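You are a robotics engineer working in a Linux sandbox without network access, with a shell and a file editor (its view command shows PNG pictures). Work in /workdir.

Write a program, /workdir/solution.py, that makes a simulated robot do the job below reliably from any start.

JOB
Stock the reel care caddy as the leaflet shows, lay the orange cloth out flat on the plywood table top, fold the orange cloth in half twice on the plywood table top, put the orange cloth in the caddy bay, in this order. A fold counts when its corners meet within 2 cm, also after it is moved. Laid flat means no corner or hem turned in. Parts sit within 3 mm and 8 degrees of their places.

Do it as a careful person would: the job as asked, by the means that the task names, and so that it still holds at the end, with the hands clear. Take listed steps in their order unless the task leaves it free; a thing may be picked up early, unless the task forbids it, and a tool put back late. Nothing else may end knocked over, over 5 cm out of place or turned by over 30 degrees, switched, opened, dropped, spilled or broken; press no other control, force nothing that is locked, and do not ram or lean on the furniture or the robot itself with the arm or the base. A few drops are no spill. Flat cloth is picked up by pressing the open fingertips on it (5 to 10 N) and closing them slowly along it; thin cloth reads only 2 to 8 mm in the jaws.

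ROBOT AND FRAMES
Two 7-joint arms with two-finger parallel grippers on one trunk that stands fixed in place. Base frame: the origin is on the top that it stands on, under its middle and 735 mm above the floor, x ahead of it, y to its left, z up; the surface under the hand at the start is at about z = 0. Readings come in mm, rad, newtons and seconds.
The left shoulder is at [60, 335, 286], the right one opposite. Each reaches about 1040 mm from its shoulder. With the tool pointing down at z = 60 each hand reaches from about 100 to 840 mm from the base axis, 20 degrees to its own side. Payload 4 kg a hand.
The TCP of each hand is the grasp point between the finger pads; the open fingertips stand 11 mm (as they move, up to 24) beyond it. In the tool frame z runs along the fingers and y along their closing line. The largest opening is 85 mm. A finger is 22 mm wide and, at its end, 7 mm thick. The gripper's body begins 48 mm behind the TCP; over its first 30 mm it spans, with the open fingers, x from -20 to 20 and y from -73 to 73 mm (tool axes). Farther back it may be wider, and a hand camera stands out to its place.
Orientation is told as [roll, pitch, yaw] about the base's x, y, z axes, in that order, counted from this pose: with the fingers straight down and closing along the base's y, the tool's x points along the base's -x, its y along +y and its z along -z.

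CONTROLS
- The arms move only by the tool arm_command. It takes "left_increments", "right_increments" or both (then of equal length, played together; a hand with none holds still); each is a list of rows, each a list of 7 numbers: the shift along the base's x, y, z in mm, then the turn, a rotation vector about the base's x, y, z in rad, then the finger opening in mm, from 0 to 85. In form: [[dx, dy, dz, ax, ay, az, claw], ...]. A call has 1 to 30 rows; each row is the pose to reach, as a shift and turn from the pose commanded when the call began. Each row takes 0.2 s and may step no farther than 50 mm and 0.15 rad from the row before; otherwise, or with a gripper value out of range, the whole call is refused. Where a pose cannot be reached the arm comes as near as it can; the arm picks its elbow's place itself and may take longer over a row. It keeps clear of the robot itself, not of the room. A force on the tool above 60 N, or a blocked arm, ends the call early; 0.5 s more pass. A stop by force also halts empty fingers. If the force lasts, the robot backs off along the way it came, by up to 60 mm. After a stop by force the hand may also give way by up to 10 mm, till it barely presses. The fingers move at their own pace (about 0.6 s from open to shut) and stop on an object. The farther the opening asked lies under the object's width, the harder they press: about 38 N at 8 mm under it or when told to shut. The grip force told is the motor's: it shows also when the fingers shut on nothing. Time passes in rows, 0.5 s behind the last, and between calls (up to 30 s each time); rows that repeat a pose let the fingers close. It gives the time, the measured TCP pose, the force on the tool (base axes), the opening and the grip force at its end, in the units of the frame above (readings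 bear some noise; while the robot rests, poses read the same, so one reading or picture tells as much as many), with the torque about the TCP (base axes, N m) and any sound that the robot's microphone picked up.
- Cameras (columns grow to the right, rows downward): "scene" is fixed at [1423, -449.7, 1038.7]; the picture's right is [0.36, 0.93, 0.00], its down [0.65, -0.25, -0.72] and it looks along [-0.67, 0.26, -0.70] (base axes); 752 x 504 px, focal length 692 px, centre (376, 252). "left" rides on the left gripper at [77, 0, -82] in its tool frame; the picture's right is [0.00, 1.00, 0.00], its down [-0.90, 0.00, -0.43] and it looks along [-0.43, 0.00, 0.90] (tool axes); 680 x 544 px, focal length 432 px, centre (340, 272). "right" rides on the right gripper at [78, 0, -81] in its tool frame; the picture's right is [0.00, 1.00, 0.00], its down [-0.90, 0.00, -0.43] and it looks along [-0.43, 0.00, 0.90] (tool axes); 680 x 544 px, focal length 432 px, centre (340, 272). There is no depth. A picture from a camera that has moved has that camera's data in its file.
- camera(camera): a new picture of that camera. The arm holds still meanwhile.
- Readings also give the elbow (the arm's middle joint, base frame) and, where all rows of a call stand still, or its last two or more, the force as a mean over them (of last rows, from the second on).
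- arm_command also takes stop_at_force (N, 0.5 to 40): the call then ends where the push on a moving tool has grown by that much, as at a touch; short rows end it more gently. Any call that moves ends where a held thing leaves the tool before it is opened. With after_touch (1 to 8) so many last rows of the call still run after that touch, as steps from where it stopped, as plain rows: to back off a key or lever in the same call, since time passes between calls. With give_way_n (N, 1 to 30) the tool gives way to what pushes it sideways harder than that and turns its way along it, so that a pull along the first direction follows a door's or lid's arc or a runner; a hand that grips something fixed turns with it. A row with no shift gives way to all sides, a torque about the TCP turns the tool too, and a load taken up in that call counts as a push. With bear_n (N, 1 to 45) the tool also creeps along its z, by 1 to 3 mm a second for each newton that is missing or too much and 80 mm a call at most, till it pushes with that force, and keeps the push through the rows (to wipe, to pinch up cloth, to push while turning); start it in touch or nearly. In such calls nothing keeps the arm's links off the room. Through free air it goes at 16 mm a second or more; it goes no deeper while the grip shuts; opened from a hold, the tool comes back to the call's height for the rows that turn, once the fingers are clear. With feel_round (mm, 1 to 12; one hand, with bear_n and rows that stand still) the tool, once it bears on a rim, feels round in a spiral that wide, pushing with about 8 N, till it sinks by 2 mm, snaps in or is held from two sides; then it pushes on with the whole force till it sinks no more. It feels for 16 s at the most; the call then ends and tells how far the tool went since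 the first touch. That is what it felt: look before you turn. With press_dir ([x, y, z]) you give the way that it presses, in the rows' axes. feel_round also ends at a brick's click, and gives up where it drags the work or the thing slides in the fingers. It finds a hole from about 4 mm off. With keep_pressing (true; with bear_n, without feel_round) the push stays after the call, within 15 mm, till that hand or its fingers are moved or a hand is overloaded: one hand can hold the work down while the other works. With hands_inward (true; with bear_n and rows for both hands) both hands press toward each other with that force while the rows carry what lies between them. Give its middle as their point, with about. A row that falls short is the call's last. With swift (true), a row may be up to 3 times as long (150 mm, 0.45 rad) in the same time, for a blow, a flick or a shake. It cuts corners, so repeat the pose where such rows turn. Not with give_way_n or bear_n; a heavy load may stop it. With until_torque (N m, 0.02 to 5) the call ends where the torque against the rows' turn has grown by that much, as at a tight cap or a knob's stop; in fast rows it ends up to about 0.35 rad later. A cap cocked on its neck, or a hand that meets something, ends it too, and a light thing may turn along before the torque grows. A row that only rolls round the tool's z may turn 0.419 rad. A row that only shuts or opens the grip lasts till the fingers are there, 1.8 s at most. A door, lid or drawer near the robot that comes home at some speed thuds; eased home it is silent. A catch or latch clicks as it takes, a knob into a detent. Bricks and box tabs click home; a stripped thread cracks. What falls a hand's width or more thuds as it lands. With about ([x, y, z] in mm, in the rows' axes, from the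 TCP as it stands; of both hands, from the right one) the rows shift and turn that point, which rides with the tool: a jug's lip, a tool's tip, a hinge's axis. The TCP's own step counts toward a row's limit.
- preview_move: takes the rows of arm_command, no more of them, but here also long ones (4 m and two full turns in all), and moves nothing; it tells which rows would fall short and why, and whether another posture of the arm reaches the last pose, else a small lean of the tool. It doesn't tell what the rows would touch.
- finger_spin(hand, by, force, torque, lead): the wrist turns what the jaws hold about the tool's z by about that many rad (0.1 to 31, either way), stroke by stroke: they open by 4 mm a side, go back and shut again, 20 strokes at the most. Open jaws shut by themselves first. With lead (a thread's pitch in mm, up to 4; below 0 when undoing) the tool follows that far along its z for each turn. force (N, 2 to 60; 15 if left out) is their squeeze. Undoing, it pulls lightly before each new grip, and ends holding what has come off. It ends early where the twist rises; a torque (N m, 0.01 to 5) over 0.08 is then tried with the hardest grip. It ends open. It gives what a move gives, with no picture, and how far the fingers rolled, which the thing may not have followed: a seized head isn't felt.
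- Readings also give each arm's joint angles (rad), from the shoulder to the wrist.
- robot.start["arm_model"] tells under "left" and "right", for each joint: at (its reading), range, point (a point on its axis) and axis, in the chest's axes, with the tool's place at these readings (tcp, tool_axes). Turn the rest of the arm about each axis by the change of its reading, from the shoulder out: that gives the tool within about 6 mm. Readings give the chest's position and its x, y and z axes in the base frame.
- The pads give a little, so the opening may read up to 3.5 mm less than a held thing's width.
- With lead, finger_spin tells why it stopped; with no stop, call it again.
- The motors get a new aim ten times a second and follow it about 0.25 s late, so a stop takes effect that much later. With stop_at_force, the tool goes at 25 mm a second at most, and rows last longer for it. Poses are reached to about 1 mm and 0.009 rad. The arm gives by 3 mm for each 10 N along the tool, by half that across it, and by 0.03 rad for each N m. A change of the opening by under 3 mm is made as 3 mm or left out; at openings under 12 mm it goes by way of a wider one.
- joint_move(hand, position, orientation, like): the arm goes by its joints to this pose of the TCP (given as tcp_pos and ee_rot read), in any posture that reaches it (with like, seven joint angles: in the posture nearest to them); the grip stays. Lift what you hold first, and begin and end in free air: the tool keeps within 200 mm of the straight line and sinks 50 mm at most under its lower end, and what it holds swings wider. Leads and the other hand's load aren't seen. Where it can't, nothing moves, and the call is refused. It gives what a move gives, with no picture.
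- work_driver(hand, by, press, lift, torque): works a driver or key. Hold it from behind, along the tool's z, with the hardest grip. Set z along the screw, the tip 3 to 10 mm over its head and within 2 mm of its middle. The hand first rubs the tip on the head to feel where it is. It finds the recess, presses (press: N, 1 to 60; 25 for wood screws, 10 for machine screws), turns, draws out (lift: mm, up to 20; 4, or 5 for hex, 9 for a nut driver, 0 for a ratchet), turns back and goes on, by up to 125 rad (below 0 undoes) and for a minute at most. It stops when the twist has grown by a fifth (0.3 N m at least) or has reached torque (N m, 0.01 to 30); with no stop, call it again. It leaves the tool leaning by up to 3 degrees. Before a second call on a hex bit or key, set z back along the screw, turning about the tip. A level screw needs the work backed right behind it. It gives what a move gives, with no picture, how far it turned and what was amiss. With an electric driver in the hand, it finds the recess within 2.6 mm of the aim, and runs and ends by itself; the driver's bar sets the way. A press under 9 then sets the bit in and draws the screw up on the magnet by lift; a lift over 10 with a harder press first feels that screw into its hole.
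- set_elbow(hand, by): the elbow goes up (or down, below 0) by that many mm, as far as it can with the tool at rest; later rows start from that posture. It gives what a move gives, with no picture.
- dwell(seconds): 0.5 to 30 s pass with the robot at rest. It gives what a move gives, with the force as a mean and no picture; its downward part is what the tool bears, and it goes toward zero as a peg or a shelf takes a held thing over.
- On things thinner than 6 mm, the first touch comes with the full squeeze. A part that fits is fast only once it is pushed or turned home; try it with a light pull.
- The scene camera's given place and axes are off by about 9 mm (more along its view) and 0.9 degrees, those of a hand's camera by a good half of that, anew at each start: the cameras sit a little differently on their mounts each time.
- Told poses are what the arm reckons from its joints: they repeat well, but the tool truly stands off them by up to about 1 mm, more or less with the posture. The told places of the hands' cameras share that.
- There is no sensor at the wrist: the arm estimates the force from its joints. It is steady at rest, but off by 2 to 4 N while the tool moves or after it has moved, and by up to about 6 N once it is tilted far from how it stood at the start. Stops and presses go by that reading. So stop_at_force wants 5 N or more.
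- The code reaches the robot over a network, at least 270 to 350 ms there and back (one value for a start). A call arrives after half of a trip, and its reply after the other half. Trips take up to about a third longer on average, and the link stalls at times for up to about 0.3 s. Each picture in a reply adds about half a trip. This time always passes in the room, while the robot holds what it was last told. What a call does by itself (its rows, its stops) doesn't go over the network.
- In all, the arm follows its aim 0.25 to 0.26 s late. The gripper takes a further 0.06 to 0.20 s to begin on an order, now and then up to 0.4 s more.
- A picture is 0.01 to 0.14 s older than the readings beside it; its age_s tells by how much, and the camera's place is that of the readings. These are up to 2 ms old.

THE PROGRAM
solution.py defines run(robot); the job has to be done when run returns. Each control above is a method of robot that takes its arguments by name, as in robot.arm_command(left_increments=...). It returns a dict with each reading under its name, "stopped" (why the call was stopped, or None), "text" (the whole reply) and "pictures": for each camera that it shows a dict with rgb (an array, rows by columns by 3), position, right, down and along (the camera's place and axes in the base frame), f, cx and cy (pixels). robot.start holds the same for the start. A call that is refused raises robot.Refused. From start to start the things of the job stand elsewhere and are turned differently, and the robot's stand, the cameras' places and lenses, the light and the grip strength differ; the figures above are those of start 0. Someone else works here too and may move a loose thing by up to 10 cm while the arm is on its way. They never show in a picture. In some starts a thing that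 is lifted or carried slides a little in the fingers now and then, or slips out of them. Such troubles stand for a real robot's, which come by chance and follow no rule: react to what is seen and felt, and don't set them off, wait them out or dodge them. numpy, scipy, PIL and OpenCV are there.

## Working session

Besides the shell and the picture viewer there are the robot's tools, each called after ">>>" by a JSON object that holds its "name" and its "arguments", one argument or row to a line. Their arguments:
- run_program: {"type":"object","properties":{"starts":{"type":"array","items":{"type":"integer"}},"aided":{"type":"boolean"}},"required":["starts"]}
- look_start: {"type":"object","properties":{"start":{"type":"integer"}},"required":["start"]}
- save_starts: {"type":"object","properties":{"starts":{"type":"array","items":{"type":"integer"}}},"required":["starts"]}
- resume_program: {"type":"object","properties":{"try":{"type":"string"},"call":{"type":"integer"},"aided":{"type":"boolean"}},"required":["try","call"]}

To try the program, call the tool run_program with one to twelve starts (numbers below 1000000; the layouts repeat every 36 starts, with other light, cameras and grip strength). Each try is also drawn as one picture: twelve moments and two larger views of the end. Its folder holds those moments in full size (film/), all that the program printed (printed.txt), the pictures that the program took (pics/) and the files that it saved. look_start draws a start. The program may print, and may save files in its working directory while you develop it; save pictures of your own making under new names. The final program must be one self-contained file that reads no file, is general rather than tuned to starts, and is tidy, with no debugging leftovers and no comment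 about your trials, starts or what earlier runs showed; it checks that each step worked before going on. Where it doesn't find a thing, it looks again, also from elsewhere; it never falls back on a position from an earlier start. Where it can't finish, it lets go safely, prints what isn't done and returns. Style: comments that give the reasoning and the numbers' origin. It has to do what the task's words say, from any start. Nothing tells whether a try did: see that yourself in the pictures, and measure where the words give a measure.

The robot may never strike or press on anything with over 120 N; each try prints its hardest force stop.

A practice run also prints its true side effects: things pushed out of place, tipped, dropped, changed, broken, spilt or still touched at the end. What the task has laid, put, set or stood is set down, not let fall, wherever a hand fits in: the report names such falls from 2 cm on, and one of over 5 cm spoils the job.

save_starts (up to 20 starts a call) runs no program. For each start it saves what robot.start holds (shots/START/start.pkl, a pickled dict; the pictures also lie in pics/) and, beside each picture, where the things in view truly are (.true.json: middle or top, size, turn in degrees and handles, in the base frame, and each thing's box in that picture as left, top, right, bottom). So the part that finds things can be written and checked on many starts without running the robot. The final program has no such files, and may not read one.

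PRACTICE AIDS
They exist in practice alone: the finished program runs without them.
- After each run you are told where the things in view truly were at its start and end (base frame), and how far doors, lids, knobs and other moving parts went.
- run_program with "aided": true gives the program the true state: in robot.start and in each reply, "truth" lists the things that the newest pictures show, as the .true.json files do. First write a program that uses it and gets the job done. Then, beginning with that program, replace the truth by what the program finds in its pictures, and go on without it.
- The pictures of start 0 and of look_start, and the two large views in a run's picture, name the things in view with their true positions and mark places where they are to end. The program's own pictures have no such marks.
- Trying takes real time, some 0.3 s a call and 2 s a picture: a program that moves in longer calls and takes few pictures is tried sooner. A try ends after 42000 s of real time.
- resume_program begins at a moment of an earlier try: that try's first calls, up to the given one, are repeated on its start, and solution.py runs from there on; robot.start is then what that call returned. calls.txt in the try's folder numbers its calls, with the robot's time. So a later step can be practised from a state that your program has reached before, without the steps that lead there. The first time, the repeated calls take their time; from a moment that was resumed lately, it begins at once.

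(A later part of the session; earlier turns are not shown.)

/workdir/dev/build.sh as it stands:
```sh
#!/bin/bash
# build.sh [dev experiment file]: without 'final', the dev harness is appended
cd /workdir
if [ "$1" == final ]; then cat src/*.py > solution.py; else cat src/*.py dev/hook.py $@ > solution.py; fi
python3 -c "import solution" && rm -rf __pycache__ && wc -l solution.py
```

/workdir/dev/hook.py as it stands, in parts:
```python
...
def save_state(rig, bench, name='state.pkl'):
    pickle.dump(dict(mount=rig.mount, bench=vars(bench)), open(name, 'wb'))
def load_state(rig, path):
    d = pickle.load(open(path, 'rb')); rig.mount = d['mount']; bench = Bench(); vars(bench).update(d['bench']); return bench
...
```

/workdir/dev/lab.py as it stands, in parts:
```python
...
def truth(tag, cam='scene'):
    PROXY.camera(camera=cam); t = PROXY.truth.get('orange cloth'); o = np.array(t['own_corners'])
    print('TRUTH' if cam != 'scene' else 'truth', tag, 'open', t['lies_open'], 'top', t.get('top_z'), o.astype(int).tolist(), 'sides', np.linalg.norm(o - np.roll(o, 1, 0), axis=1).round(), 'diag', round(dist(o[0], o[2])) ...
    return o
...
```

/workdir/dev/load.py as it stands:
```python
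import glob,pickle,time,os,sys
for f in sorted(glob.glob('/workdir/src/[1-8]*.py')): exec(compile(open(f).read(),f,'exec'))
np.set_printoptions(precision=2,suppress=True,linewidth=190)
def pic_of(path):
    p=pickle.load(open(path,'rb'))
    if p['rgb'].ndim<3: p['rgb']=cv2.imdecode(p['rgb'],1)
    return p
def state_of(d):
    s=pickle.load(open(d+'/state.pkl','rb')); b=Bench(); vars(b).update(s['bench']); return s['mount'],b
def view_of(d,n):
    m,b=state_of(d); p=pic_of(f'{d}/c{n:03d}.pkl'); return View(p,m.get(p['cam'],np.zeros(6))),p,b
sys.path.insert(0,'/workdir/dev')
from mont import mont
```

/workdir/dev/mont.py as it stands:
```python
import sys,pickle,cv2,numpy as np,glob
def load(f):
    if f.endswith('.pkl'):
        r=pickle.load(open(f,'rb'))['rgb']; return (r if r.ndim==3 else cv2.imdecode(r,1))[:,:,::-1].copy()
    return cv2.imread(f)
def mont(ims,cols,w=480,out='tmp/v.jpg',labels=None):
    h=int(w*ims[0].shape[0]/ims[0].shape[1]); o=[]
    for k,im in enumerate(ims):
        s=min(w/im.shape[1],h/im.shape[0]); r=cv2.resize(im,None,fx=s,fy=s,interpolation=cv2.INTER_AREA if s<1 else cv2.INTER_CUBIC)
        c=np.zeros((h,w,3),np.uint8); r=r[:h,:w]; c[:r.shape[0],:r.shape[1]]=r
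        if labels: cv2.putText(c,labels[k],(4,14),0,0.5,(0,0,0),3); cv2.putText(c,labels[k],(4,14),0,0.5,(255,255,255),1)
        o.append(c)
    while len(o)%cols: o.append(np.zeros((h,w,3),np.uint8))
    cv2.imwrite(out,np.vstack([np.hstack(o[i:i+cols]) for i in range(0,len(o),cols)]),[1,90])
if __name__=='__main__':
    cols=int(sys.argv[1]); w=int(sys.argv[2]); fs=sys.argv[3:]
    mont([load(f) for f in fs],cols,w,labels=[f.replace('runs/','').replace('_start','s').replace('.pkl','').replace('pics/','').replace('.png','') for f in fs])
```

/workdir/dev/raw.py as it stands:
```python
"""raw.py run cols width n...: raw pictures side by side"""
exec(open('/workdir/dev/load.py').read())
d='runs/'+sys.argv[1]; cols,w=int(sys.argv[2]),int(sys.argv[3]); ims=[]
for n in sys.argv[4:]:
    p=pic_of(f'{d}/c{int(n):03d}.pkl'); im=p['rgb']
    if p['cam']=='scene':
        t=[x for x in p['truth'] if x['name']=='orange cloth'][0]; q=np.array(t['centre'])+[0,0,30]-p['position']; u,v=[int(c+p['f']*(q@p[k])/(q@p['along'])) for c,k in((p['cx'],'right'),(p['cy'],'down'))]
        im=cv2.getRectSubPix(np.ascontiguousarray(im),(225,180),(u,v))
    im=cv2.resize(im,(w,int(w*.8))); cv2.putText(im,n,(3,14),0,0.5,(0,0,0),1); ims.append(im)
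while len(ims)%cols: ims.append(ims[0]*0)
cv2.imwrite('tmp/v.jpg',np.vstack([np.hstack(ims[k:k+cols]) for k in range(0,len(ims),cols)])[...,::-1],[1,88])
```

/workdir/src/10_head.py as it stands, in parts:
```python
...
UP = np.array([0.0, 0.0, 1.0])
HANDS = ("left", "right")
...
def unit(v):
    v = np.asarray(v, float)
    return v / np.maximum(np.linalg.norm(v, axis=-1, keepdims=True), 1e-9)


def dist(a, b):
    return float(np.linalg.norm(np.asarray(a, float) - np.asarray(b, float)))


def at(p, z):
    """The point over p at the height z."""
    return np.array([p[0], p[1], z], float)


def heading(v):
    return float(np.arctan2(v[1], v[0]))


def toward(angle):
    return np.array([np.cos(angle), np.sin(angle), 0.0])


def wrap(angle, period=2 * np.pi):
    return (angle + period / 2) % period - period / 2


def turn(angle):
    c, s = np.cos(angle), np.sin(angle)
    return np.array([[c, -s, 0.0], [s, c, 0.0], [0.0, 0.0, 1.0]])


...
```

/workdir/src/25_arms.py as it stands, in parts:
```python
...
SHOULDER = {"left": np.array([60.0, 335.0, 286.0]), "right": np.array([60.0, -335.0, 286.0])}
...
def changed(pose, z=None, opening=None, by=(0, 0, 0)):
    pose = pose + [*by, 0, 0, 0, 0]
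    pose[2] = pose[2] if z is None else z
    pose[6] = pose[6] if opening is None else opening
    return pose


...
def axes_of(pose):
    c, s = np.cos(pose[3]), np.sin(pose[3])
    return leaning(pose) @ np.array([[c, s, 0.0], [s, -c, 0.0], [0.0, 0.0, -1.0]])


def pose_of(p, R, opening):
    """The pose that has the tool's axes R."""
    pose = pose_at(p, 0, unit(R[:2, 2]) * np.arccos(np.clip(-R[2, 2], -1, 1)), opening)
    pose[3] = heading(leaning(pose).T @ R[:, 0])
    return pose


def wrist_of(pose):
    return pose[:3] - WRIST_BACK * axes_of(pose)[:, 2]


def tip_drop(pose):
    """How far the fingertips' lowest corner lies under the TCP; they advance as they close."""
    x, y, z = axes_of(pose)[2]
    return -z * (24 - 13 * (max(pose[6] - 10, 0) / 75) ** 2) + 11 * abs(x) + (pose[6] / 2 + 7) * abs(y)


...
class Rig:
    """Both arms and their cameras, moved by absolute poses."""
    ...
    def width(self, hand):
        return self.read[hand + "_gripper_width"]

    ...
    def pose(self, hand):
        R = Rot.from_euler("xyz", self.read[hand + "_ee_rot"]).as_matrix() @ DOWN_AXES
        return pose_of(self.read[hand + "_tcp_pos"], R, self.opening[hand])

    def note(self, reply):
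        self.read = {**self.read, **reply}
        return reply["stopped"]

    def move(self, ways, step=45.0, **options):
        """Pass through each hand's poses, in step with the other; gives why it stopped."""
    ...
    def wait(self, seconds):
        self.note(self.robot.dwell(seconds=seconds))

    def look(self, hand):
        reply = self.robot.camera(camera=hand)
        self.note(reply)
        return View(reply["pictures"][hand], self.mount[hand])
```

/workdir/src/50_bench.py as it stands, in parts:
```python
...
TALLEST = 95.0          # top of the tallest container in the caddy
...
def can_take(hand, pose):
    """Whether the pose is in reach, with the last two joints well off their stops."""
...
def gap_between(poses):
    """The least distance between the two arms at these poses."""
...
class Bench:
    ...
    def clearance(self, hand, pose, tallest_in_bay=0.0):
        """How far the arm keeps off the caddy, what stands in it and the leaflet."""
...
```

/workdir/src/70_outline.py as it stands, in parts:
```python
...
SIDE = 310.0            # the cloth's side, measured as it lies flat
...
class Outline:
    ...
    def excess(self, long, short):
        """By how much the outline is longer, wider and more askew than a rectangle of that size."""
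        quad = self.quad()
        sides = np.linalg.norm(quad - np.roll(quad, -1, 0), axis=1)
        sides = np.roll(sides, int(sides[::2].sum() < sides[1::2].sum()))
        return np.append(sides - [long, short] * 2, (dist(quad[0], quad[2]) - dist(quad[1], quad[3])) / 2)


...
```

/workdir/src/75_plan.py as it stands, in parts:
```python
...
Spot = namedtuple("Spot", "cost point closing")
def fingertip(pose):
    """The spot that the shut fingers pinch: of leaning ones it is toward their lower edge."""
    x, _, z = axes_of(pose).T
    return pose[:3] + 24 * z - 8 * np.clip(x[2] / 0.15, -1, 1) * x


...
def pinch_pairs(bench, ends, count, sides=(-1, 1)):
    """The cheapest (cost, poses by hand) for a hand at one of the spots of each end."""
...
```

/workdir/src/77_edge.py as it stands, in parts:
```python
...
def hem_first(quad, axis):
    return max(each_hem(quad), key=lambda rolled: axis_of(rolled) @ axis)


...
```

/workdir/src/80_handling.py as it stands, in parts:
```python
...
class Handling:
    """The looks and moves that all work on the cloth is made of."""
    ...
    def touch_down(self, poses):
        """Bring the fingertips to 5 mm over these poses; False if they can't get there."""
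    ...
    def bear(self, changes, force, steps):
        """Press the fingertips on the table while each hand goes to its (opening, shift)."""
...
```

```bash
cd /workdir; sed -n 1,12p dev/laby.py | tail -6; sed -n 70,79p dev/laby.py; sed -n '/^def twist/,$p' src/50_bench.py; sed -n '/def clearance/,/^def /p' src/50_bench.py; grep -n "^def \|^class \|    def " src/50_bench.py
```

```text
def resume_rig(robot, run):
    global RIG
    rig = RIG = Rig(robot); bench = load_state(rig, f'/workdir/runs/{run}/state.pkl'); save_state(rig, bench)
    for hand in HANDS: rig.opening[hand] = 85.0 if rig.width(hand) > 80 else 0.0 if rig.width(hand) < 12 else rig.width(hand)
    F = Folding.__new__(Folding); F.rig, F.bench, F.spot, F.lane = rig, bench, None, None
    return rig, bench, F
    F.alone(hand, reaching(hand, changed(poses[0], by=60 * UP))); rig.go(hand, changed(poses[0], by=22 * UP)); rig.go(hand, changed(poses[0], by=4 * UP), step=8)
    rig.move({hand: [rig.pose(hand)] * 5 + [changed(q, by=4 * UP) for q in poses[1:]]}, 20, bear_n=force, press_dir=[0, 0, -1])
    print('slid to', rig.pose(hand)); rig.go(hand, changed(rig.pose(hand), by=25 * UP), reaching(hand, changed(rig.pose(hand), by=70 * UP)))
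def nodded(F, hold, places, step=18):
    """places: (middle, heading, nod vector)"""
    base = hold.leans; stations = []
    for p, a, nod in places:
        hold.leans = [l + turn(-a) @ nod for l in base]; stations.append(hold.poses(p, a))
    hold.leans = base; r = F.rig.move({h: [s[h] for s in stations] for h in hold.hands}, step); hold.middle, hold.heading = places[-1][:2]
    if r: print('nodded stop', r)
def twist(hand, pose):
    return abs(wrap(pose[3] - heading(outward(hand, pose))))


def can_take(hand, pose):
    """Whether the pose is in reach, with the last two joints well off their stops."""
    wrist = wrist_of(pose)
    return bool(SHORTEST <= dist(wrist, SHOULDER[hand]) <= LONGEST + 1
                and np.hypot(*(wrist - SHOULDER[hand])[:2]) > 160
                and np.hypot(*wrist[:2]) > 150                         # off the trunk
                and wrist_bend(hand, pose) < BEND and twist(hand, pose) < TWIST)


def overlook(hand, spot, height, short=0.13):
    """A pose whose camera sees the spot from that height, as nearly from above as it can."""
    way = outward(hand, at(spot, 0))
    for back in sorted(range(-200, 600, 20), key=lambda b: abs(b - height / 10)):
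        # Aiming short by that angle puts the spot in the half of the picture free of fingers.
        pose = pose_at((0, 0, 0), heading(way), way * (CAMERA_PITCH + np.arctan2(back, height) - short))
        pose[:3] = at(spot, height) - back * way - axes_of(pose) @ CAMERA
        wrist = wrist_of(pose)
        # Not over the first joint, nor with the wrist straight: the elbow would swing aside.
        if (SHORTEST + 15 < dist(wrist, SHOULDER[hand]) <= LONGEST and (wrist - SHOULDER[hand]) @ way > 160
                and wrist_bend(hand, pose) > 0.4):
            return pose
    return None


def arm_balls(hand, pose):
    """Centres and radii of balls that enclose the hand and the forearm, out to the elbow."""
    centres = pose[:3] + HAND_BALLS[:, :3] @ axes_of(pose).T
    forearm = centres[-1] + np.outer([0.25, 0.5, 0.75, 1], forearm_of(hand, centres[-1]))
    return np.vstack([centres, forearm]), np.append(HAND_BALLS[:, 3], [55.0] * 4)


def gap_between(poses):
    """The least distance between the two arms at these poses."""
    def whole_arm(hand):
        centres, radii = arm_balls(hand, poses[hand])
        upper = centres[-1] + np.outer([0.2, 0.4, 0.6, 0.8, 1], SHOULDER[hand] - centres[-1])
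        return np.vstack([centres, upper]), np.append(radii, [65.0] * 5)

    (a, ra), (b, rb) = map(whole_arm, HANDS)
    return (np.linalg.norm(a[:, None] - b, axis=2) - ra[:, None] - rb).min()


def outside_box(points, low, high):
    return np.linalg.norm(np.maximum(np.maximum(low - points, points - high), 0), axis=-1)


class Bench:
    """What the pictures have shown of the table: caddy, leaflet and the free top."""

    def __init__(self):
        self.caddy = {}       # by hand: each arm's reckoning is about 1 mm off the other's
        self.white = {}       # by hand: the labels' colour in that camera
        self.cells = grid((500, -100), (750, 850), CELL, 0)
        self.top = np.zeros(self.cells.shape[:2], bool)
        self.room = None      # distance of each cell from the border of the free top
        self.leaflet = None   # its two ends in u and its foot in v
        self.edge = None      # a point on the table's edge in front of the bay, and the way in

    def frame(self):
        return np.mean(list(self.caddy.values()), 0)

    def add_view(self, hand, view):
        """Plywood and cloth are warmer than the labels; the floor and the leaflet are not."""
        pixels = view.project(self.cells)
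        tones = cv2.GaussianBlur(view.sample(view.tones(self.white[hand]), pixels), (0, 0), 1)
        warm = (tones[..., 0] + tones[..., 1] > 0.13) & (tones[..., 2] > -1.3) & view.sees(pixels)
        warm = cv2.morphologyEx(warm.astype(np.uint8), cv2.MORPH_OPEN, np.ones((5, 5), np.uint8))
        labels = cv2.connectedComponents(warm, connectivity=4)[1]
        self.top |= (labels == np.bincount(labels[warm > 0], minlength=1).argmax()) & (warm > 0)
        self.map_room()
        self.find_edge(hand, view)

    def map_room(self):
        local = from_base(self.frame(), self.cells)[..., :2]
        caddy = (np.abs(local) < CADDY_HALF).all(-1)
        free = binary_fill_holes(self.top | caddy) & ~caddy
        self.room = CELL * (distance_transform_edt(free) - distance_transform_edt(~free))
        # The leaflet is what covers the top behind the rack; its ends are sought from outside.
        def first_covered(u, v):
            line = np.column_stack(np.broadcast_arrays(u, v, 0))
            return line[(self.room_at(to_base(self.frame(), line)) < 0).argmax()]

        foot = min(first_covered(u, np.arange(150, 400, CELL))[1] for u in (-80, -40, 0, 40))
        ends = [first_covered(side * np.arange(400, 0, -CELL), foot + 60)[0] for side in (-1, 1)]
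        self.leaflet = (*ends, foot - 15)   # it may stand a little askew

    def find_edge(self, hand, view):
        """Fit a line to the table's edge in front of the bay, if the view shows enough of it."""
        rays = to_base(self.frame(), grid((200, -400), (400, 200), 1, 0).transpose(1, 0, 2)[::10])
        pixels = view.project(rays)
        seen, warm = view.sees(pixels), view.sample(view.tones(self.white[hand]), pixels)[..., :2].sum(-1)
        table = warm[seen & (self.room_at(rays) > 20)]
        if len(table) < 1000:
            return
        # The edge is the steepest rise from the floor to the plywood, where no cloth lies on it.
        plywood = np.percentile(table, 20)
        rise = gaussian_filter1d(np.minimum(warm, plywood), 2, axis=1, order=1)
        rise *= ~maximum_filter1d(~seen | (warm > plywood + 0.4), 25, axis=1)
        marks = rays[np.arange(len(rays)), rise.argmax(1)][rise.max(1) > 0.02]
        lines = [np.abs(np.cross(marks - a, unit(b - a))[:, 2]) < 1.5
                 for a, b in itertools.combinations(marks[::2], 2)]
        if lines and max(map(np.sum, lines)) > 14:
            middle, along, _ = fit_line(marks[max(lines, key=np.sum)])
            if along @ toward(self.frame()[2]) > 0.8:
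                self.edge = middle, np.cross(UP, along)

    def overhang(self, points):
        return (self.edge[0] - points) @ self.edge[1]

    def shift_caddy(self, hand, pose):
        change = pose - self.caddy[hand]
        self.caddy = {hand: old + change for hand, old in self.caddy.items()}

    def check_caddy(self, hand, view):
        """Correct the caddy's pose by a few mm from a close view; False if it isn't there."""
        share, pose, _ = fit_rack(view, self.caddy[hand])
        if share > 0.1:
            self.shift_caddy(hand, pose)
        return share > 0.1

    def follow_caddy(self, hand, view, least=0.4):
        """Find the caddy anew in a view from above: it stands loose, and someone may move it."""
        for half, spread in ((180, 0.05), (300, 0.6)):
            share, pose, _ = refind_rack(view, self.caddy[hand], half, spread)
            if share > least:
                self.shift_caddy(hand, pose)
                self.map_room()
                return True
        return False

    def room_at(self, points):
        """How far these points lie inside the free top; below zero outside it."""
        index = (np.asarray(points)[..., 1::-1] - self.cells[0, 0, 1::-1]) / CELL
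        room = map_coordinates(self.room, index.reshape(-1, 2).T, order=1, mode="nearest")
        return room.reshape(index.shape[:-1])

    def cloth_room(self, points):
        """The same for the cloth, which also keeps off the robot's feet."""
        feet = [np.linalg.norm((points - foot)[..., :2], axis=-1) for foot in SHOULDER.values()]
        return np.minimum.reduce([self.room_at(points), points[..., 0] - 120, *np.subtract(feet, 130)])

    def sliding_room(self, points):
        """The same for cloth that may jut over the front edge."""
        return self.cloth_room(points + np.maximum(self.overhang(points) + 90, 0)[..., None] * self.edge[1])

    def over_tall_things(self, points):
        """Whether cloth that hangs at these points would brush the rack or the leaflet."""
        local = from_base(self.frame(), points) * [1, 1, 0]
        first, last, foot = self.leaflet
        return min(outside_box(local, *box).min()
                   for box in (RACK, ([first, foot, 0], [last, foot + 250, 0]))) < 10

    def clearance(self, hand, pose, tallest_in_bay=0.0):
        """How far the arm keeps off the caddy, what stands in it and the leaflet."""
        centres, radii = arm_balls(hand, pose)
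        local = from_base(self.frame(), centres)
        u, v, z = local.T
        first, last, foot = self.leaflet or (-400, 400, CADDY_HALF[1])
        face = (foot - v) * np.sin(LEAFLET_SLOPE) + z * np.cos(LEAFLET_SLOPE)
        aside = np.maximum(first - u, u - last)
        front = np.maximum(face, z - LEAFLET_HEIGHT)
        leaflet = np.where((aside > 0) & (front > 0), np.hypot(aside, front),
                           np.maximum(aside, front))
        walls = outside_box(local, WALLS[0], at(WALLS[1], max(RACK_Z, tallest_in_bay)))
        return (np.minimum.reduce([leaflet, walls, outside_box(local, *RACK)]) - radii).min()


def route(bench, hand, start, goal, lowest):
    """Up, across and down to the goal, crossing no lower than lowest and clear of the bench."""
    for z in np.arange(lowest, 451, 30):
        ends = [reaching(hand, changed(pose, z=max(pose[2], z))) for pose in (start, goal)]
        ends[0][3] = ends[1][3] + wrap(ends[0][3] - ends[1][3])
        if all(bench.clearance(hand, pose, TALLEST) > 15 for pose in np.linspace(*ends, 12)[1:-1]):
            break
    return [changed(ends[0], opening=start[6]), ends[1], goal]


def travel(rig, bench, hand, goal, lowest=130.0):
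    return rig.go(hand, *route(bench, hand, rig.pose(hand), goal, lowest))


def travel_both(rig, bench, goals, afresh=False):
    """Bring both empty hands to their goals: at once, in turn, or with one parked meanwhile."""
    def ways(plan):
        now = {hand: rig.pose(hand) for hand in HANDS}
        for stage in plan:
            yield {hand: unwound(hand, [now[hand], *(route(bench, hand, now[hand], stage[hand], 130)
                                                     if hand in stage else [now[hand]] * 3)])
                   for hand in HANDS}
            now.update(stage)

    def gap(plan):
        return min(gap_between({hand: way[k] + t * (way[k + 1] - way[k]) for hand, way in stage.items()})
                   for stage in ways(plan) for k in range(3) for t in (0.2, 0.4, 0.6, 0.8))

    for hand in HANDS:   # all plans count on raised elbows
        rig.raise_elbow(hand, arm_balls(hand, rig.pose(hand))[0][-1, 2])
    in_turn = [[{hand: goals[hand]} for hand in order] for order in (HANDS, HANDS[::-1])]
    plans = [[goals], *in_turn, *([{hand: parking(hand) for hand in plan[1]}, *plan] for plan in in_turn)]
    for stage in list(ways(next((plan for plan in plans if gap(plan) > 5), max(plans[1:], key=gap)))):
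        moving = {hand: way[1:] for hand, way in stage.items() if np.ptp(way, axis=0).max() > 0.01}
        if moving:
            rig.move(moving)
    if all(dist(rig.pose(hand)[:3], goals[hand][:3]) < 10 for hand in HANDS):
        return True
    if afresh:
        return False
    unwind_both(rig)   # a joint has met its stop, or one arm the other
    return travel_both(rig, bench, goals, True)


def unwind_both(rig):
    rig.move({hand: [reaching(hand, changed(rig.pose(hand), z=450))] for hand in HANDS})
    for hand in HANDS * 2:
        if dist(rig.pose(hand)[:3], parking(hand)[:3]) > 20 or abs(rig.read[hand + "_joint angles"][2]) > 0.6:
            rig.unwind(hand)


def park(rig, bench, hand):
    if dist(rig.pose(hand)[:3], parking(hand)[:3]) > 20:
        travel(rig, bench, hand, parking(hand))


def above(hand, p, turned=0.0):
    """Fingers down over the point, the camera turned by so much from the far side."""
    return reaching(hand, pose_at(p, heading(outward(hand, p)) + turned))


def find_caddy(rig, bench, hand):
    """Look over the table, spot by spot, till the rack shows; gives the caddy's rough pose."""
    for spot in ((400, -80), (400, 200), (400, -380), (700, 150), (700, -300)):
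        pose = overlook(hand, spot, 560)
        if pose is None:
            continue
        travel(rig, bench, hand, pose) if bench.caddy else rig.go(hand, pose)
        view = rig.look(hand)
        share, caddy, edges = fit_rack(
            view, find_rack(view, spot, 450, np.radians(np.arange(0, 360, 3)))[1], True)
        if share > 0.45:
            return caddy, (view, edges)
    raise Trouble("the caddy wasn't found")


def calibrate(rig, bench, hand):
    """Find the caddy, and from views of its rack the camera's true mount.

    Turning the hand tells the mount's shift from the caddy's, moving it tells their turns apart.
    """
    caddy, overview = find_caddy(rig, bench, hand)
    sightings = [overview]
    for u, z, turned in ((70, 260, -1.2), (0, 320, 0), (-70, 240, 1.2), (-60, 300, 0.6),
                         (60, 260, -0.6), (0, 250, 0)):
        rig.go(hand, above(hand, to_base(caddy, (u, 60, z)), turned))
        rig.wait(0.5)
        view = rig.look(hand)
        share, _, edges = refind_rack(view, caddy, 180, 0.05, True)
        if share > 0.45:
            sightings.append((view, edges))
        if len(sightings) >= 4:
            pose, mount, misfits = fit_mount(sightings, caddy)
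            if max(misfits) < 0.5:   # pixels
                rig.mount[hand], bench.caddy[hand] = mount, pose
                bench.white[hand] = label_white(overview[0].place(mount), pose)
                bench.add_view(hand, overview[0])
                return
            del sightings[int(np.argmax(misfits))]
    raise Trouble(f"the {hand} camera couldn't be calibrated on the caddy")


def nearer_hand(p):
    return min(HANDS, key=lambda hand: dist(p[:2], SHOULDER[hand][:2]))


def other(hand):
    return HANDS[hand == "left"]


def survey(rig):
    """Calibrate both cameras and map the table round the caddy."""
    bench = Bench()
    unwind_both(rig)
    for hand in HANDS:
        calibrate(rig, bench, hand)
        for u, v in itertools.product((-400, 400), (-170, 170)):
            spot = to_base(bench.caddy[hand], (u, v, 0))
            pose = overlook(hand, spot, 600)
            if spot[0] > 250 and nearer_hand(spot) == hand and pose is not None:
                travel(rig, bench, hand, pose)
                bench.add_view(hand, rig.look(hand))
        park(rig, bench, hand)
    return bench


    def clearance(self, hand, pose, tallest_in_bay=0.0):
        """How far the arm keeps off the caddy, what stands in it and the leaflet."""
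        centres, radii = arm_balls(hand, pose)
        local = from_base(self.frame(), centres)
        u, v, z = local.T
        first, last, foot = self.leaflet or (-400, 400, CADDY_HALF[1])
        face = (foot - v) * np.sin(LEAFLET_SLOPE) + z * np.cos(LEAFLET_SLOPE)
        aside = np.maximum(first - u, u - last)
        front = np.maximum(face, z - LEAFLET_HEIGHT)
        leaflet = np.where((aside > 0) & (front > 0), np.hypot(aside, front),
                           np.maximum(aside, front))
        walls = outside_box(local, WALLS[0], at(WALLS[1], max(RACK_Z, tallest_in_bay)))
        return (np.minimum.reduce([leaflet, walls, outside_box(local, *RACK)]) - radii).min()


def route(bench, hand, start, goal, lowest):
17:def forearm_of(hand, wrist):
24:def wrist_bend(hand, pose):
28:def twist(hand, pose):
32:def can_take(hand, pose):
41:def overlook(hand, spot, height, short=0.13):
56:def arm_balls(hand, pose):
63:def gap_between(poses):
65:    def whole_arm(hand):
74:def outside_box(points, low, high):
78:class Bench:
81:    def __init__(self):
90:    def frame(self):
93:    def add_view(self, hand, view):
104:    def map_room(self):
110:        def first_covered(u, v):
118:    def find_edge(self, hand, view):
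138:    def overhang(self, points):
141:    def shift_caddy(self, hand, pose):
145:    def check_caddy(self, hand, view):
152:    def follow_caddy(self, hand, view, least=0.4):
162:    def room_at(self, points):
168:    def cloth_room(self, points):
173:    def sliding_room(self, points):
177:    def over_tall_things(self, points):
184:    def clearance(self, hand, pose, tallest_in_bay=0.0):
199:def route(bench, hand, start, goal, lowest):
209:def travel(rig, bench, hand, goal, lowest=130.0):
213:def travel_both(rig, bench, goals, afresh=False):
215:    def ways(plan):
223:    def gap(plan):
243:def unwind_both(rig):
250:def park(rig, bench, hand):
255:def above(hand, p, turned=0.0):
260:def find_caddy(rig, bench, hand):
275:def calibrate(rig, bench, hand):
301:def nearer_hand(p):
305:def other(hand):
309:def survey(rig):
```

```bash
cd /workdir; cat > dev/m1.py <<'E'
def own(): return np.array(PROXY.truth["orange cloth"]["own_corners"])
def peek(tag, trail=None, cam='scene'):
    RIG.note(RIG.robot.camera(camera=cam)); t = PROXY.truth['orange cloth']; o = own(); D = np.linalg.norm(o[:, None] - o, axis=2)
    r = o - o.mean(0)
    if trail is not None: r = r @ np.array([trail, np.cross(UP, trail), UP]).T
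    print('TRUTH #%d %-12s' % (PROXY.n, tag), 'gaps', sorted(int(D[i, j]) for i in range(4) for j in range(i)), 'x', r[:, 0].round().astype(int).tolist(), 'y', r[:, 1].round().astype(int).tolist(), 'z', o[:, 2].astype(int).tolist(), 'at', o.mean(0)[:2].round().tolist(), 'top', t['top_z'], 'open', t['lies_open'], 'w', [round(RIG.width(h), 1) for h in HANDS])
class Rigid:
    def __init__(s, poses):
        s.hands = list(poses); tips = np.array([fingertip(q) for q in poses.values()])
        s.middle, s.heading, s.span = at(tips.mean(0), 0), heading(tips[1] - tips[0]), dist(tips[0, :2], tips[1, :2])
        s.R = [turn(-s.heading) @ axes_of(q) for q in poses.values()]
        s.off = [axes_of(q).T @ (q[:3] - t) for q, t in zip(poses.values(), tips)]
    def poses(s, middle, angle, nod=0.0, opening=0.0, back=0.0):
        """nod > 0: fingers point to the left of the line"""
        out = {}
        for hand, side, R, off in zip(s.hands, (-1, 1), s.R, s.off):
            R = turn(angle) @ cv2.Rodrigues(np.array([nod, 0, 0.]))[0] @ R
            q = pose_of(middle + toward(angle) * side * s.span / 2 + R @ off, R, opening)
            out[hand] = changed(q, z=max(q[2], tip_drop(q) + 3))
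        return out
def go_hold(rig, hold, places, step=20):
    st = [hold.poses(*p) for p in places]
    for s in st: print('   ', {h: (can_take(h, q), round(dist(wrist_of(q), SHOULDER[h]))) for h, q in s.items()}, round(gap_between(s)))
    if rig: rig.move({h: [s[h] for s in st] for h in hold.hands}, step)
def mid_spots(quad, inset=16):
    a, b = at(quad[0] + quad[3], 0) / 2, at(quad[1] + quad[2], 0) / 2; along = unit(b - a)
    return [[Spot(0, p, heading(along) + np.pi / 2)] for p in (a + along * inset, b - along * inset)]
def dev_run(robot):
    global RIG
    rig = RIG = Rig(robot); bench = load_state(rig, '/workdir/runs/033_start6/state.pkl'); save_state(rig, bench); X, Y = np.eye(3)[:2]
    for hand in HANDS: rig.opening[hand] = 85.0 if rig.width(hand) > 80 else 0.0 if rig.width(hand) < 12 else rig.width(hand)
    F = Handling(rig, bench); F.spot = np.array([772., -75, 0]); ol = F.look(); peek('flat')
    quad = hem_first(ol.quad(), Y); pairs = pinch_pairs(bench, mid_spots(quad), 3); print(pairs)
    poses = pairs[0][1]; F.touch_down(poses); F.bear({h: (0, 0 * X) for h in HANDS}, 8, 5); hold = Rigid({h: rig.pose(h) for h in HANDS}); print(hold.middle, hold.heading, hold.span)
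    m, h0, h1 = hold.middle, hold.heading, hold.heading + wrap(-np.pi / 2 - hold.heading)
    go_hold(rig, hold, [(at(m, 14), h0)]); peek('pinched')
    go_hold(rig, hold, [(at(m, 180), h0)]); peek('lifted', Y); peek('lifted', Y, 'left')
    end = np.array([720., -140, 0]); P = lambda s, z, nod: (end + X * s + UP * z, h1, nod)
    go_hold(rig, hold, [(at(m, 180) + Y * -40, (h0 + h1) / 2, 0.2), P(120, 180, 0.5), P(200, 175, 0.75)], 25); rig.wait(0.5); peek('hang', X)
    for k in range(2):
        go_hold(rig, hold, [P(185, 150, 0.75), P(140, 115, 0.75), P(45, 38, 0.75), P(0, 12, 0.8)], 18); peek('landed', X)
        if k == 0: go_hold(rig, hold, [P(45, 50, 0.75), P(140, 140, 0.75), P(200, 175, 0.75)], 25); rig.wait(0.5); peek('hang', X)
    go_hold(rig, hold, [(end + UP * 12, h1, 0.8, 14)] * 2 + [(end - X * 32 + UP * 20, h1, 0.8, 14), (end - X * 32 + UP * 110, h1, 0.6, 14)], 14); peek('released', X)
    F.spot = end + 60 * X; ol = F.look(400); peek('fold1', X); print(ol.excess(SIDE, SIDE / 2), ol.quad())
E
cat > tmp/t.py <<'E'
exec(open('/workdir/dev/load.py').read()); exec(open('/workdir/dev/m1.py').read())
m,bench=state_of('runs/033_start6'); X,Y=np.eye(3)[:2]
quad=hem_first(np.array([[612.95, 87.86,2], [615.38, -218.88,2], [923.61, -230.29,2], [922.61, 80.2,2]]),Y)
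pairs=pinch_pairs(bench,mid_spots(quad),3); print(pairs)
hold=Rigid(pairs[0][1]); m, h0, h1 = hold.middle, hold.heading, hold.heading + wrap(-np.pi / 2 - hold.heading); print(m,h0,h1)
end = np.array([720., -140, 0]); P = lambda s, z, nod: (end + X * s + UP * z, h1, nod)
go_hold(None,hold,[(at(m,180),h0),(at(m, 180) + Y * -40, (h0 + h1) / 2, 0.2), P(120, 180, 0.5), P(200, 175, 0.75),P(185, 150, 0.75), P(140, 115, 0.75), P(45, 38, 0.75), P(0, 12, 0.8),(end - X * 32 + UP * 20, h1, 0.8, 14)])
print(hold.poses(*P(0,12,0.8)), [bench.clearance(h,q,TALLEST) for h,q in hold.poses(end - X * 32 + UP * 20, h1, 0.8, 14).items()])
E
python3 tmp/t.py
```

```text
[(np.float64(2.7451948622735545), {'left': array([622.95, -65.78,  25.27,  -0.03,   0.61,  -0.02,  40.  ]), 'right': array([897.01, -74.24,  24.65,  -0.03,   0.73,  -0.02,  40.  ])}), (np.float64(3.2378438028806613), {'left': array([620.05, -65.69,  24.65,  -0.03,   0.73,  -0.02,  40.  ]), 'right': array([897.01, -74.24,  24.65,  -0.03,   0.73,  -0.02,  40.  ])})]
[768.64 -70.28   0.  ] -0.0308533048552441 -1.5707963267948966
    {'left': (True, 578), 'right': (True, 700)} -17
    {'left': (True, 537), 'right': (True, 680)} 25
    {'left': (True, 678), 'right': (False, 723)} 25
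    {'left': (True, 693), 'right': (False, 744)} 25
    {'left': (True, 676), 'right': (False, 728)} 25
    {'left': (True, 630), 'right': (True, 685)} 25
    {'left': (True, 539), 'right': (True, 602)} 25
    {'left': (True, 491), 'right': (True, 560)} 25
    {'left': (True, 460), 'right': (True, 531)} 25
{'left': array([702.61,   5.76,  28.89,  -1.84,   0.69,  -0.67,   0.  ]), 'right': array([ 703.37, -268.43,   28.16,   -1.89,    0.64,   -0.8 ,    0.  ])} [np.float64(-14.792678145154298), np.float64(-14.43539658532007)]
```

```bash
cd /workdir; sed -i 's/end = np.array(\[720., -140, 0\])/end = np.array([735., -215, 0])/; s/P(200, 175, 0.75)/P(190, 175, 0.8)/g; s/P(185, 150, 0.75)/P(178, 150, 0.8)/' dev/m1.py tmp/t.py; python3 tmp/t.py | tail -11; dev/build.sh dev/m1.py
```

```text
[768.64 -70.28   0.  ] -0.0308533048552441 -1.5707963267948966
    {'left': (True, 578), 'right': (True, 700)} -17
    {'left': (True, 537), 'right': (True, 680)} 25
    {'left': (True, 713), 'right': (True, 712)} 25
    {'left': (True, 708), 'right': (False, 715)} 25
    {'left': (True, 694), 'right': (True, 701)} 25
    {'left': (True, 666), 'right': (True, 672)} 25
    {'left': (True, 578), 'right': (True, 586)} 25
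    {'left': (True, 533), 'right': (True, 541)} 25
    {'left': (True, 503), 'right': (True, 510)} 25
{'left': array([717.61, -69.24,  28.89,  -1.84,   0.69,  -0.67,   0.  ]), 'right': array([ 718.37, -343.43,   28.16,   -1.89,    0.64,   -0.8 ,    0.  ])} [np.float64(-13.975309839939285), np.float64(27.29401418857188)]
2541 solution.py
```

>>> {"name": "resume_program", "arguments": {
  "try": "033_start6",
  "call": 56,
  "aided": true
}}

```text
start 6: the program ran to its end; ended at 239 s after 31 calls; force stops 0; side effects: none; picture: runs/047_start6/film.png
truly, at the start (base frame, mm): grease jar middle [515.0, -77.0, 32.0], turned 42.0 degrees; polish jar middle [375.0, -77.0, 36.0], turned -42.0 degrees; cleaner bottle middle [445.0, -80.0, 52.0], turned 0.0 degrees; reel oil bottle middle [540.0, 8.0, 49.0], turned 57.0 degrees; swab tube middle [413.0, 6.0, 49.0], turned -19.0 degrees; wax stick middle [350.0, 3.0, 40.0], turned -57.0 degrees; graphite tube middle [477.0, 10.0, 46.0], turned 19.0 degrees; orange cloth middle [926.0, 34.0, 25.0], its own corners [[885.0, -52.0, 20.0], [950.0, -12.0, 3.0], [981.0, -16.0, 15.0], [807.0, 85.0, 1.0]], 24% lying open; plywood table top top [445.0, -2.0, 0.0], turned 0.0 degrees; caddy bay top [445.0, -28.0, 8.0], turned 0.0 degrees; caddy leaflet middle [471.0, 262.0, 133.0], turned -5.0 degrees; reel care caddy middle [445.0, -2.0, 14.0], turned 0.0 degrees
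truly, at the end (base frame, mm): grease jar middle [515.0, -77.0, 32.0], turned 42.0 degrees; polish jar middle [375.0, -77.0, 36.0], turned -42.0 degrees; cleaner bottle middle [445.0, -80.0, 52.0], turned 0.0 degrees; reel oil bottle middle [540.0, 8.0, 49.0], turned 57.0 degrees; swab tube middle [413.0, 6.0, 49.0], turned -19.0 degrees; wax stick middle [350.0, 3.0, 40.0], turned -57.0 degrees; graphite tube middle [477.0, 10.0, 46.0], turned 19.0 degrees; orange cloth middle [803.0, -214.0, 2.0], its own corners [[872.0, -374.0, 1.0], [872.0, -369.0, 13.0], [878.0, -53.0, 3.0], [877.0, -58.0, 1.0]], 52% lying open; plywood table top top [445.0, -2.0, 0.0], turned 0.0 degrees; caddy bay top [445.0, -28.0, 8.0], turned 0.0 degrees; caddy leaflet middle [471.0, 262.0, 133.0], turned -5.0 degrees
```

```bash
cd /workdir; grep -v "^    {" runs/047_start6/log.txt | cut -c1-230 | grep -v "picture"; python3 dev/raw.py 047_start6 4 450 $(grep "picture" runs/047_start6/log.txt | sed 's/ *#\([0-9]*\).*/\1/' | tail -11)
```

```text
  #1 178s/5r   | l [379.7 399.9 449.8] F[1 0 2] w85.2 g0 q3,5,6,7 [ 0.2 -0.   1.7  0.2] ez706 | r [ 669.3 -112.6  418.5] F[1 1 1] w84.9 g0 q3,5,6,7 [-0.1  0.1  1.6 -0. ] ez622
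  #3 180s/12r   | l [379.5 399.7 450.8] F[0 0 2] w85.2 g0 q3,5,6,7 [ 0.2 -0.   1.7  0.2] ez705 | r [ 632.8 -121.9  497. ] F[0 0 0] w84.9 g0 q3,5,6,7 [-0.1  0.1  1.7 -0. ] ez643
TRUTH #5 flat         gaps [297, 307, 310, 314, 425, 442] x [153, 153, -161, -144] y [-155, 152, 157, -153] z [11, 10, 1, 1] at [767.0, -72.0] top 15.0 open 0.96 w [85.2, 84.9]
[(np.float64(2.745184442544472), {'left': array([623.31, -65.78,  25.27,  -0.03,   0.61,  -0.02,  40.  ]), 'right': array([897.11, -74.22,  24.65,  -0.03,   0.73,  -0.02,  40.  ])}), (np.float64(3.2378332773725282), {'left': array
  #6 186s/29r   | l [623.5 -66.3  95.1] F[1 0 2] w39.6 g0 q3,5,6,7 [ 0.2  0.6  0.4 -1.2] ez559
  #7 190s/36r   | r [896.9 -73.8  94.6] F[1 1 1] w40.5 g0 q3,5,6,7 [ 0.2  0.3  0.5 -0.7] ez441
  #8 191s/40r   | l [623.4 -66.   46.9] F[0 1 1] w39.9 g0 q3,5,6,7 [ 0.3  0.6  0.3 -1.3] ez530 | r [897.3 -74.6  46.8] F[1 1 2] w40.5 g0 q3,5,6,7 [ 0.2  0.3  0.5 -0.7] ez412
  #9 193s/47r   | l [622.9 -65.9  30.6] F[ 0 -1  2] w39.6 g0 q3,5,6,7 [ 0.3  0.6  0.3 -1.4] ez518 | r [896.5 -73.7  29. ] F[1 1 0] w40.5 g0 q3,5,6,7 [ 0.2  0.3  0.4 -0.7] ez402
  #10 198s/82r  {'bear_n': 8, 'press_dir': [0, 0, -1]} | l [624.2 -66.1  27.1] F[ 2 -1  8] w2.4 g20 q3,5,6,7 [ 0.3  0.6  0.3 -1.4] ez514 | r [900.  -73.9  26.3] F[1 1 8] w2.4 g18 q3,5,6,7 [ 0.3  0.3  0.4 -0.7] ez398
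[771.02 -70.3    0.  ] -0.027844957993921036 278.9850931601541
  #11 199s/96r   | l [623.4 -65.1  33.4] F[ 0 -1  2] w2.4 g20 q3,5,6,7 [ 0.3  0.6  0.3 -1.3] ez519 | r [896.9 -74.2  27.7] F[1 1 1] w2.4 g18 q3,5,6,7 [ 0.2  0.3  0.4 -0.7] ez401
TRUTH #12 pinched      gaps [274, 278, 312, 316, 412, 424] x [157, 157, -159, -155] y [-140, 134, 142, -136] z [11, 10, 1, 1] at [769.0, -72.0] top 23.0 open 0.89 w [2.4, 2.4]
  #13 201s/118r   | l [623.8 -66.8  87.1] F[ 0 -1  2] w2.4 g20 q3,5,6,7 [ 0.3  0.5  0.4 -1.2] ez552 | r [898.9 -73.7  82.9] F[0 1 2] w2.4 g18 q3,5,6,7 [ 0.2  0.2  0.5 -0.7] ez433 STOP: stopped in row 5 (left hand): the arm was blo
TRUTH #14 lifted       gaps [214, 216, 308, 313, 370, 385] x [-112, 104, 111, -103] y [-156, -155, 158, 152] z [11, 10, 1, 1] at [767.0, -71.0] top 73.0 open 0.69 w [2.4, 2.4]
TRUTH #15 lifted       gaps [214, 216, 308, 313, 370, 385] x [-112, 104, 111, -103] y [-156, -155, 158, 152] z [11, 10, 1, 1] at [767.0, -71.0] top 74.0 open 0.69 w [2.4, 2.4]
  #16 208s/215r   | l [907.  -66.7 189.9] F[ 0 -2  1] w2.4 g20 q3,5,6,7 [-1.   0.7  0.6  1.4] ez384 | r [ 907.5 -344.7  187.4] F[3 3 0] w2.4 g18 q3,5,6,7 [ 0.9  0.1  1.  -2.3] ez378
  #17 210s/238r dwell {'seconds': 0.5}
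TRUTH #18 hang         gaps [10, 63, 302, 307, 310, 314] x [-41, 22, 9, 9] y [-154, -153, 157, 149] z [35, 40, 35, 29] at [932.0, -210.0] top 184.0 open 0.13 w [2.4, 2.4]
  #19 214s/321r   | l [718.1 -67.5  29.5] F[ 1 -2  0] w2.4 g20 q3,5,6,7 [-0.2  0.5 -0.4  1. ] ez476 | r [ 718.1 -344.5   28.1] F[3 2 1] w2.4 g18 q3,5,6,7 [ 1.   0.1  0.4 -2.6] ez353
TRUTH #20 landed       gaps [5, 36, 310, 312, 315, 317] x [-28, 6, 12, 10] y [-156, -156, 159, 154] z [1, 16, 3, 1] at [866.0, -213.0] top 24.0 open 0.51 w [2.4, 2.4]
  #21 218s/394r   | l [908.  -68.8 190.9] F[ 0 -1  2] w2.4 g20 q3,5,6,7 [-1.1  0.8  0.6  1.4] ez378 | r [ 908.8 -344.3  190.4] F[3 3 0] w2.4 g18 q3,5,6,7 [ 0.9  0.1  1.  -2.3] ez380
  #22 220s/416r dwell {'seconds': 0.5}
TRUTH #23 hang         gaps [9, 40, 304, 311, 312, 319] x [-25, 15, 5, 4] y [-159, -152, 159, 152] z [41, 43, 37, 31] at [943.0, -214.0] top 187.0 open 0.13 w [2.4, 2.4]
  #24 224s/488r   | l [718.  -67.9  28.9] F[ 1 -1  0] w2.4 g20 q3,5,6,7 [-0.2  0.5 -0.4  0.9] ez477 | r [ 718.8 -344.1   27.8] F[3 4 1] w2.4 g18 q3,5,6,7 [ 1.   0.1  0.4 -2.7] ez350
TRUTH #25 landed       gaps [5, 12, 312, 316, 317, 321] x [-3, -3, 3, 2] y [-160, -156, 161, 156] z [1, 13, 3, 1] at [875.0, -214.0] top 24.0 open 0.51 w [2.4, 2.4]
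  #26 228s/525r   | l [689.6 -67.5 130.1] F[ 2 -2  1] w14.4 g0 q3,5,6,7 [-0.6  0.7  0.1  0.8] ez534 | r [ 689.8 -343.6  129.2] F[2 3 0] w14.4 g0 q3,5,6,7 [ 0.9  0.2  0.6 -2.4] ez484
TRUTH #27 released     gaps [5, 13, 311, 316, 316, 321] x [-3, -3, 3, 2] y [-160, -156, 160, 156] z [1, 13, 3, 1] at [875.0, -214.0] top 13.0 open 0.52 w [14.4, 14.4]
  #28 232s/536r set_elbow {'by': 65.72842622302755} | r [ 690.2 -343.7  129.4] F[ 3  2 -1] w14.4 g0 q3,5,6,7 [ 0.3  1.   0.8 -2.9] ez547
  #29 238s/553r   | l [379.6 399.8 450.4] F[0 0 1] w85.2 g0 q3,5,6,7 [-0.7  0.   1.7  0.2] ez706 | r [ 705.3 -229.2  299.4] F[1 0 1] w85.2 g0 q3,5,6,7 [-0.7  0.5  1.2 -0.3] ez604
TRUTH #31 fold1        gaps [5, 13, 311, 316, 316, 321] x [-3, -3, 3, 2] y [-160, -156, 160, 156] z [1, 13, 3, 1] at [875.0, -214.0] top 13.0 open 0.52 w [85.2, 85.2]
[ 4.81 -1.76  9.63  4.96  0.16] [[ 723.07 -370.51    2.  ]
 [ 876.26 -374.73    2.  ]
 [ 883.76  -55.19    2.  ]
 [ 723.8   -55.7     2.  ]]
```

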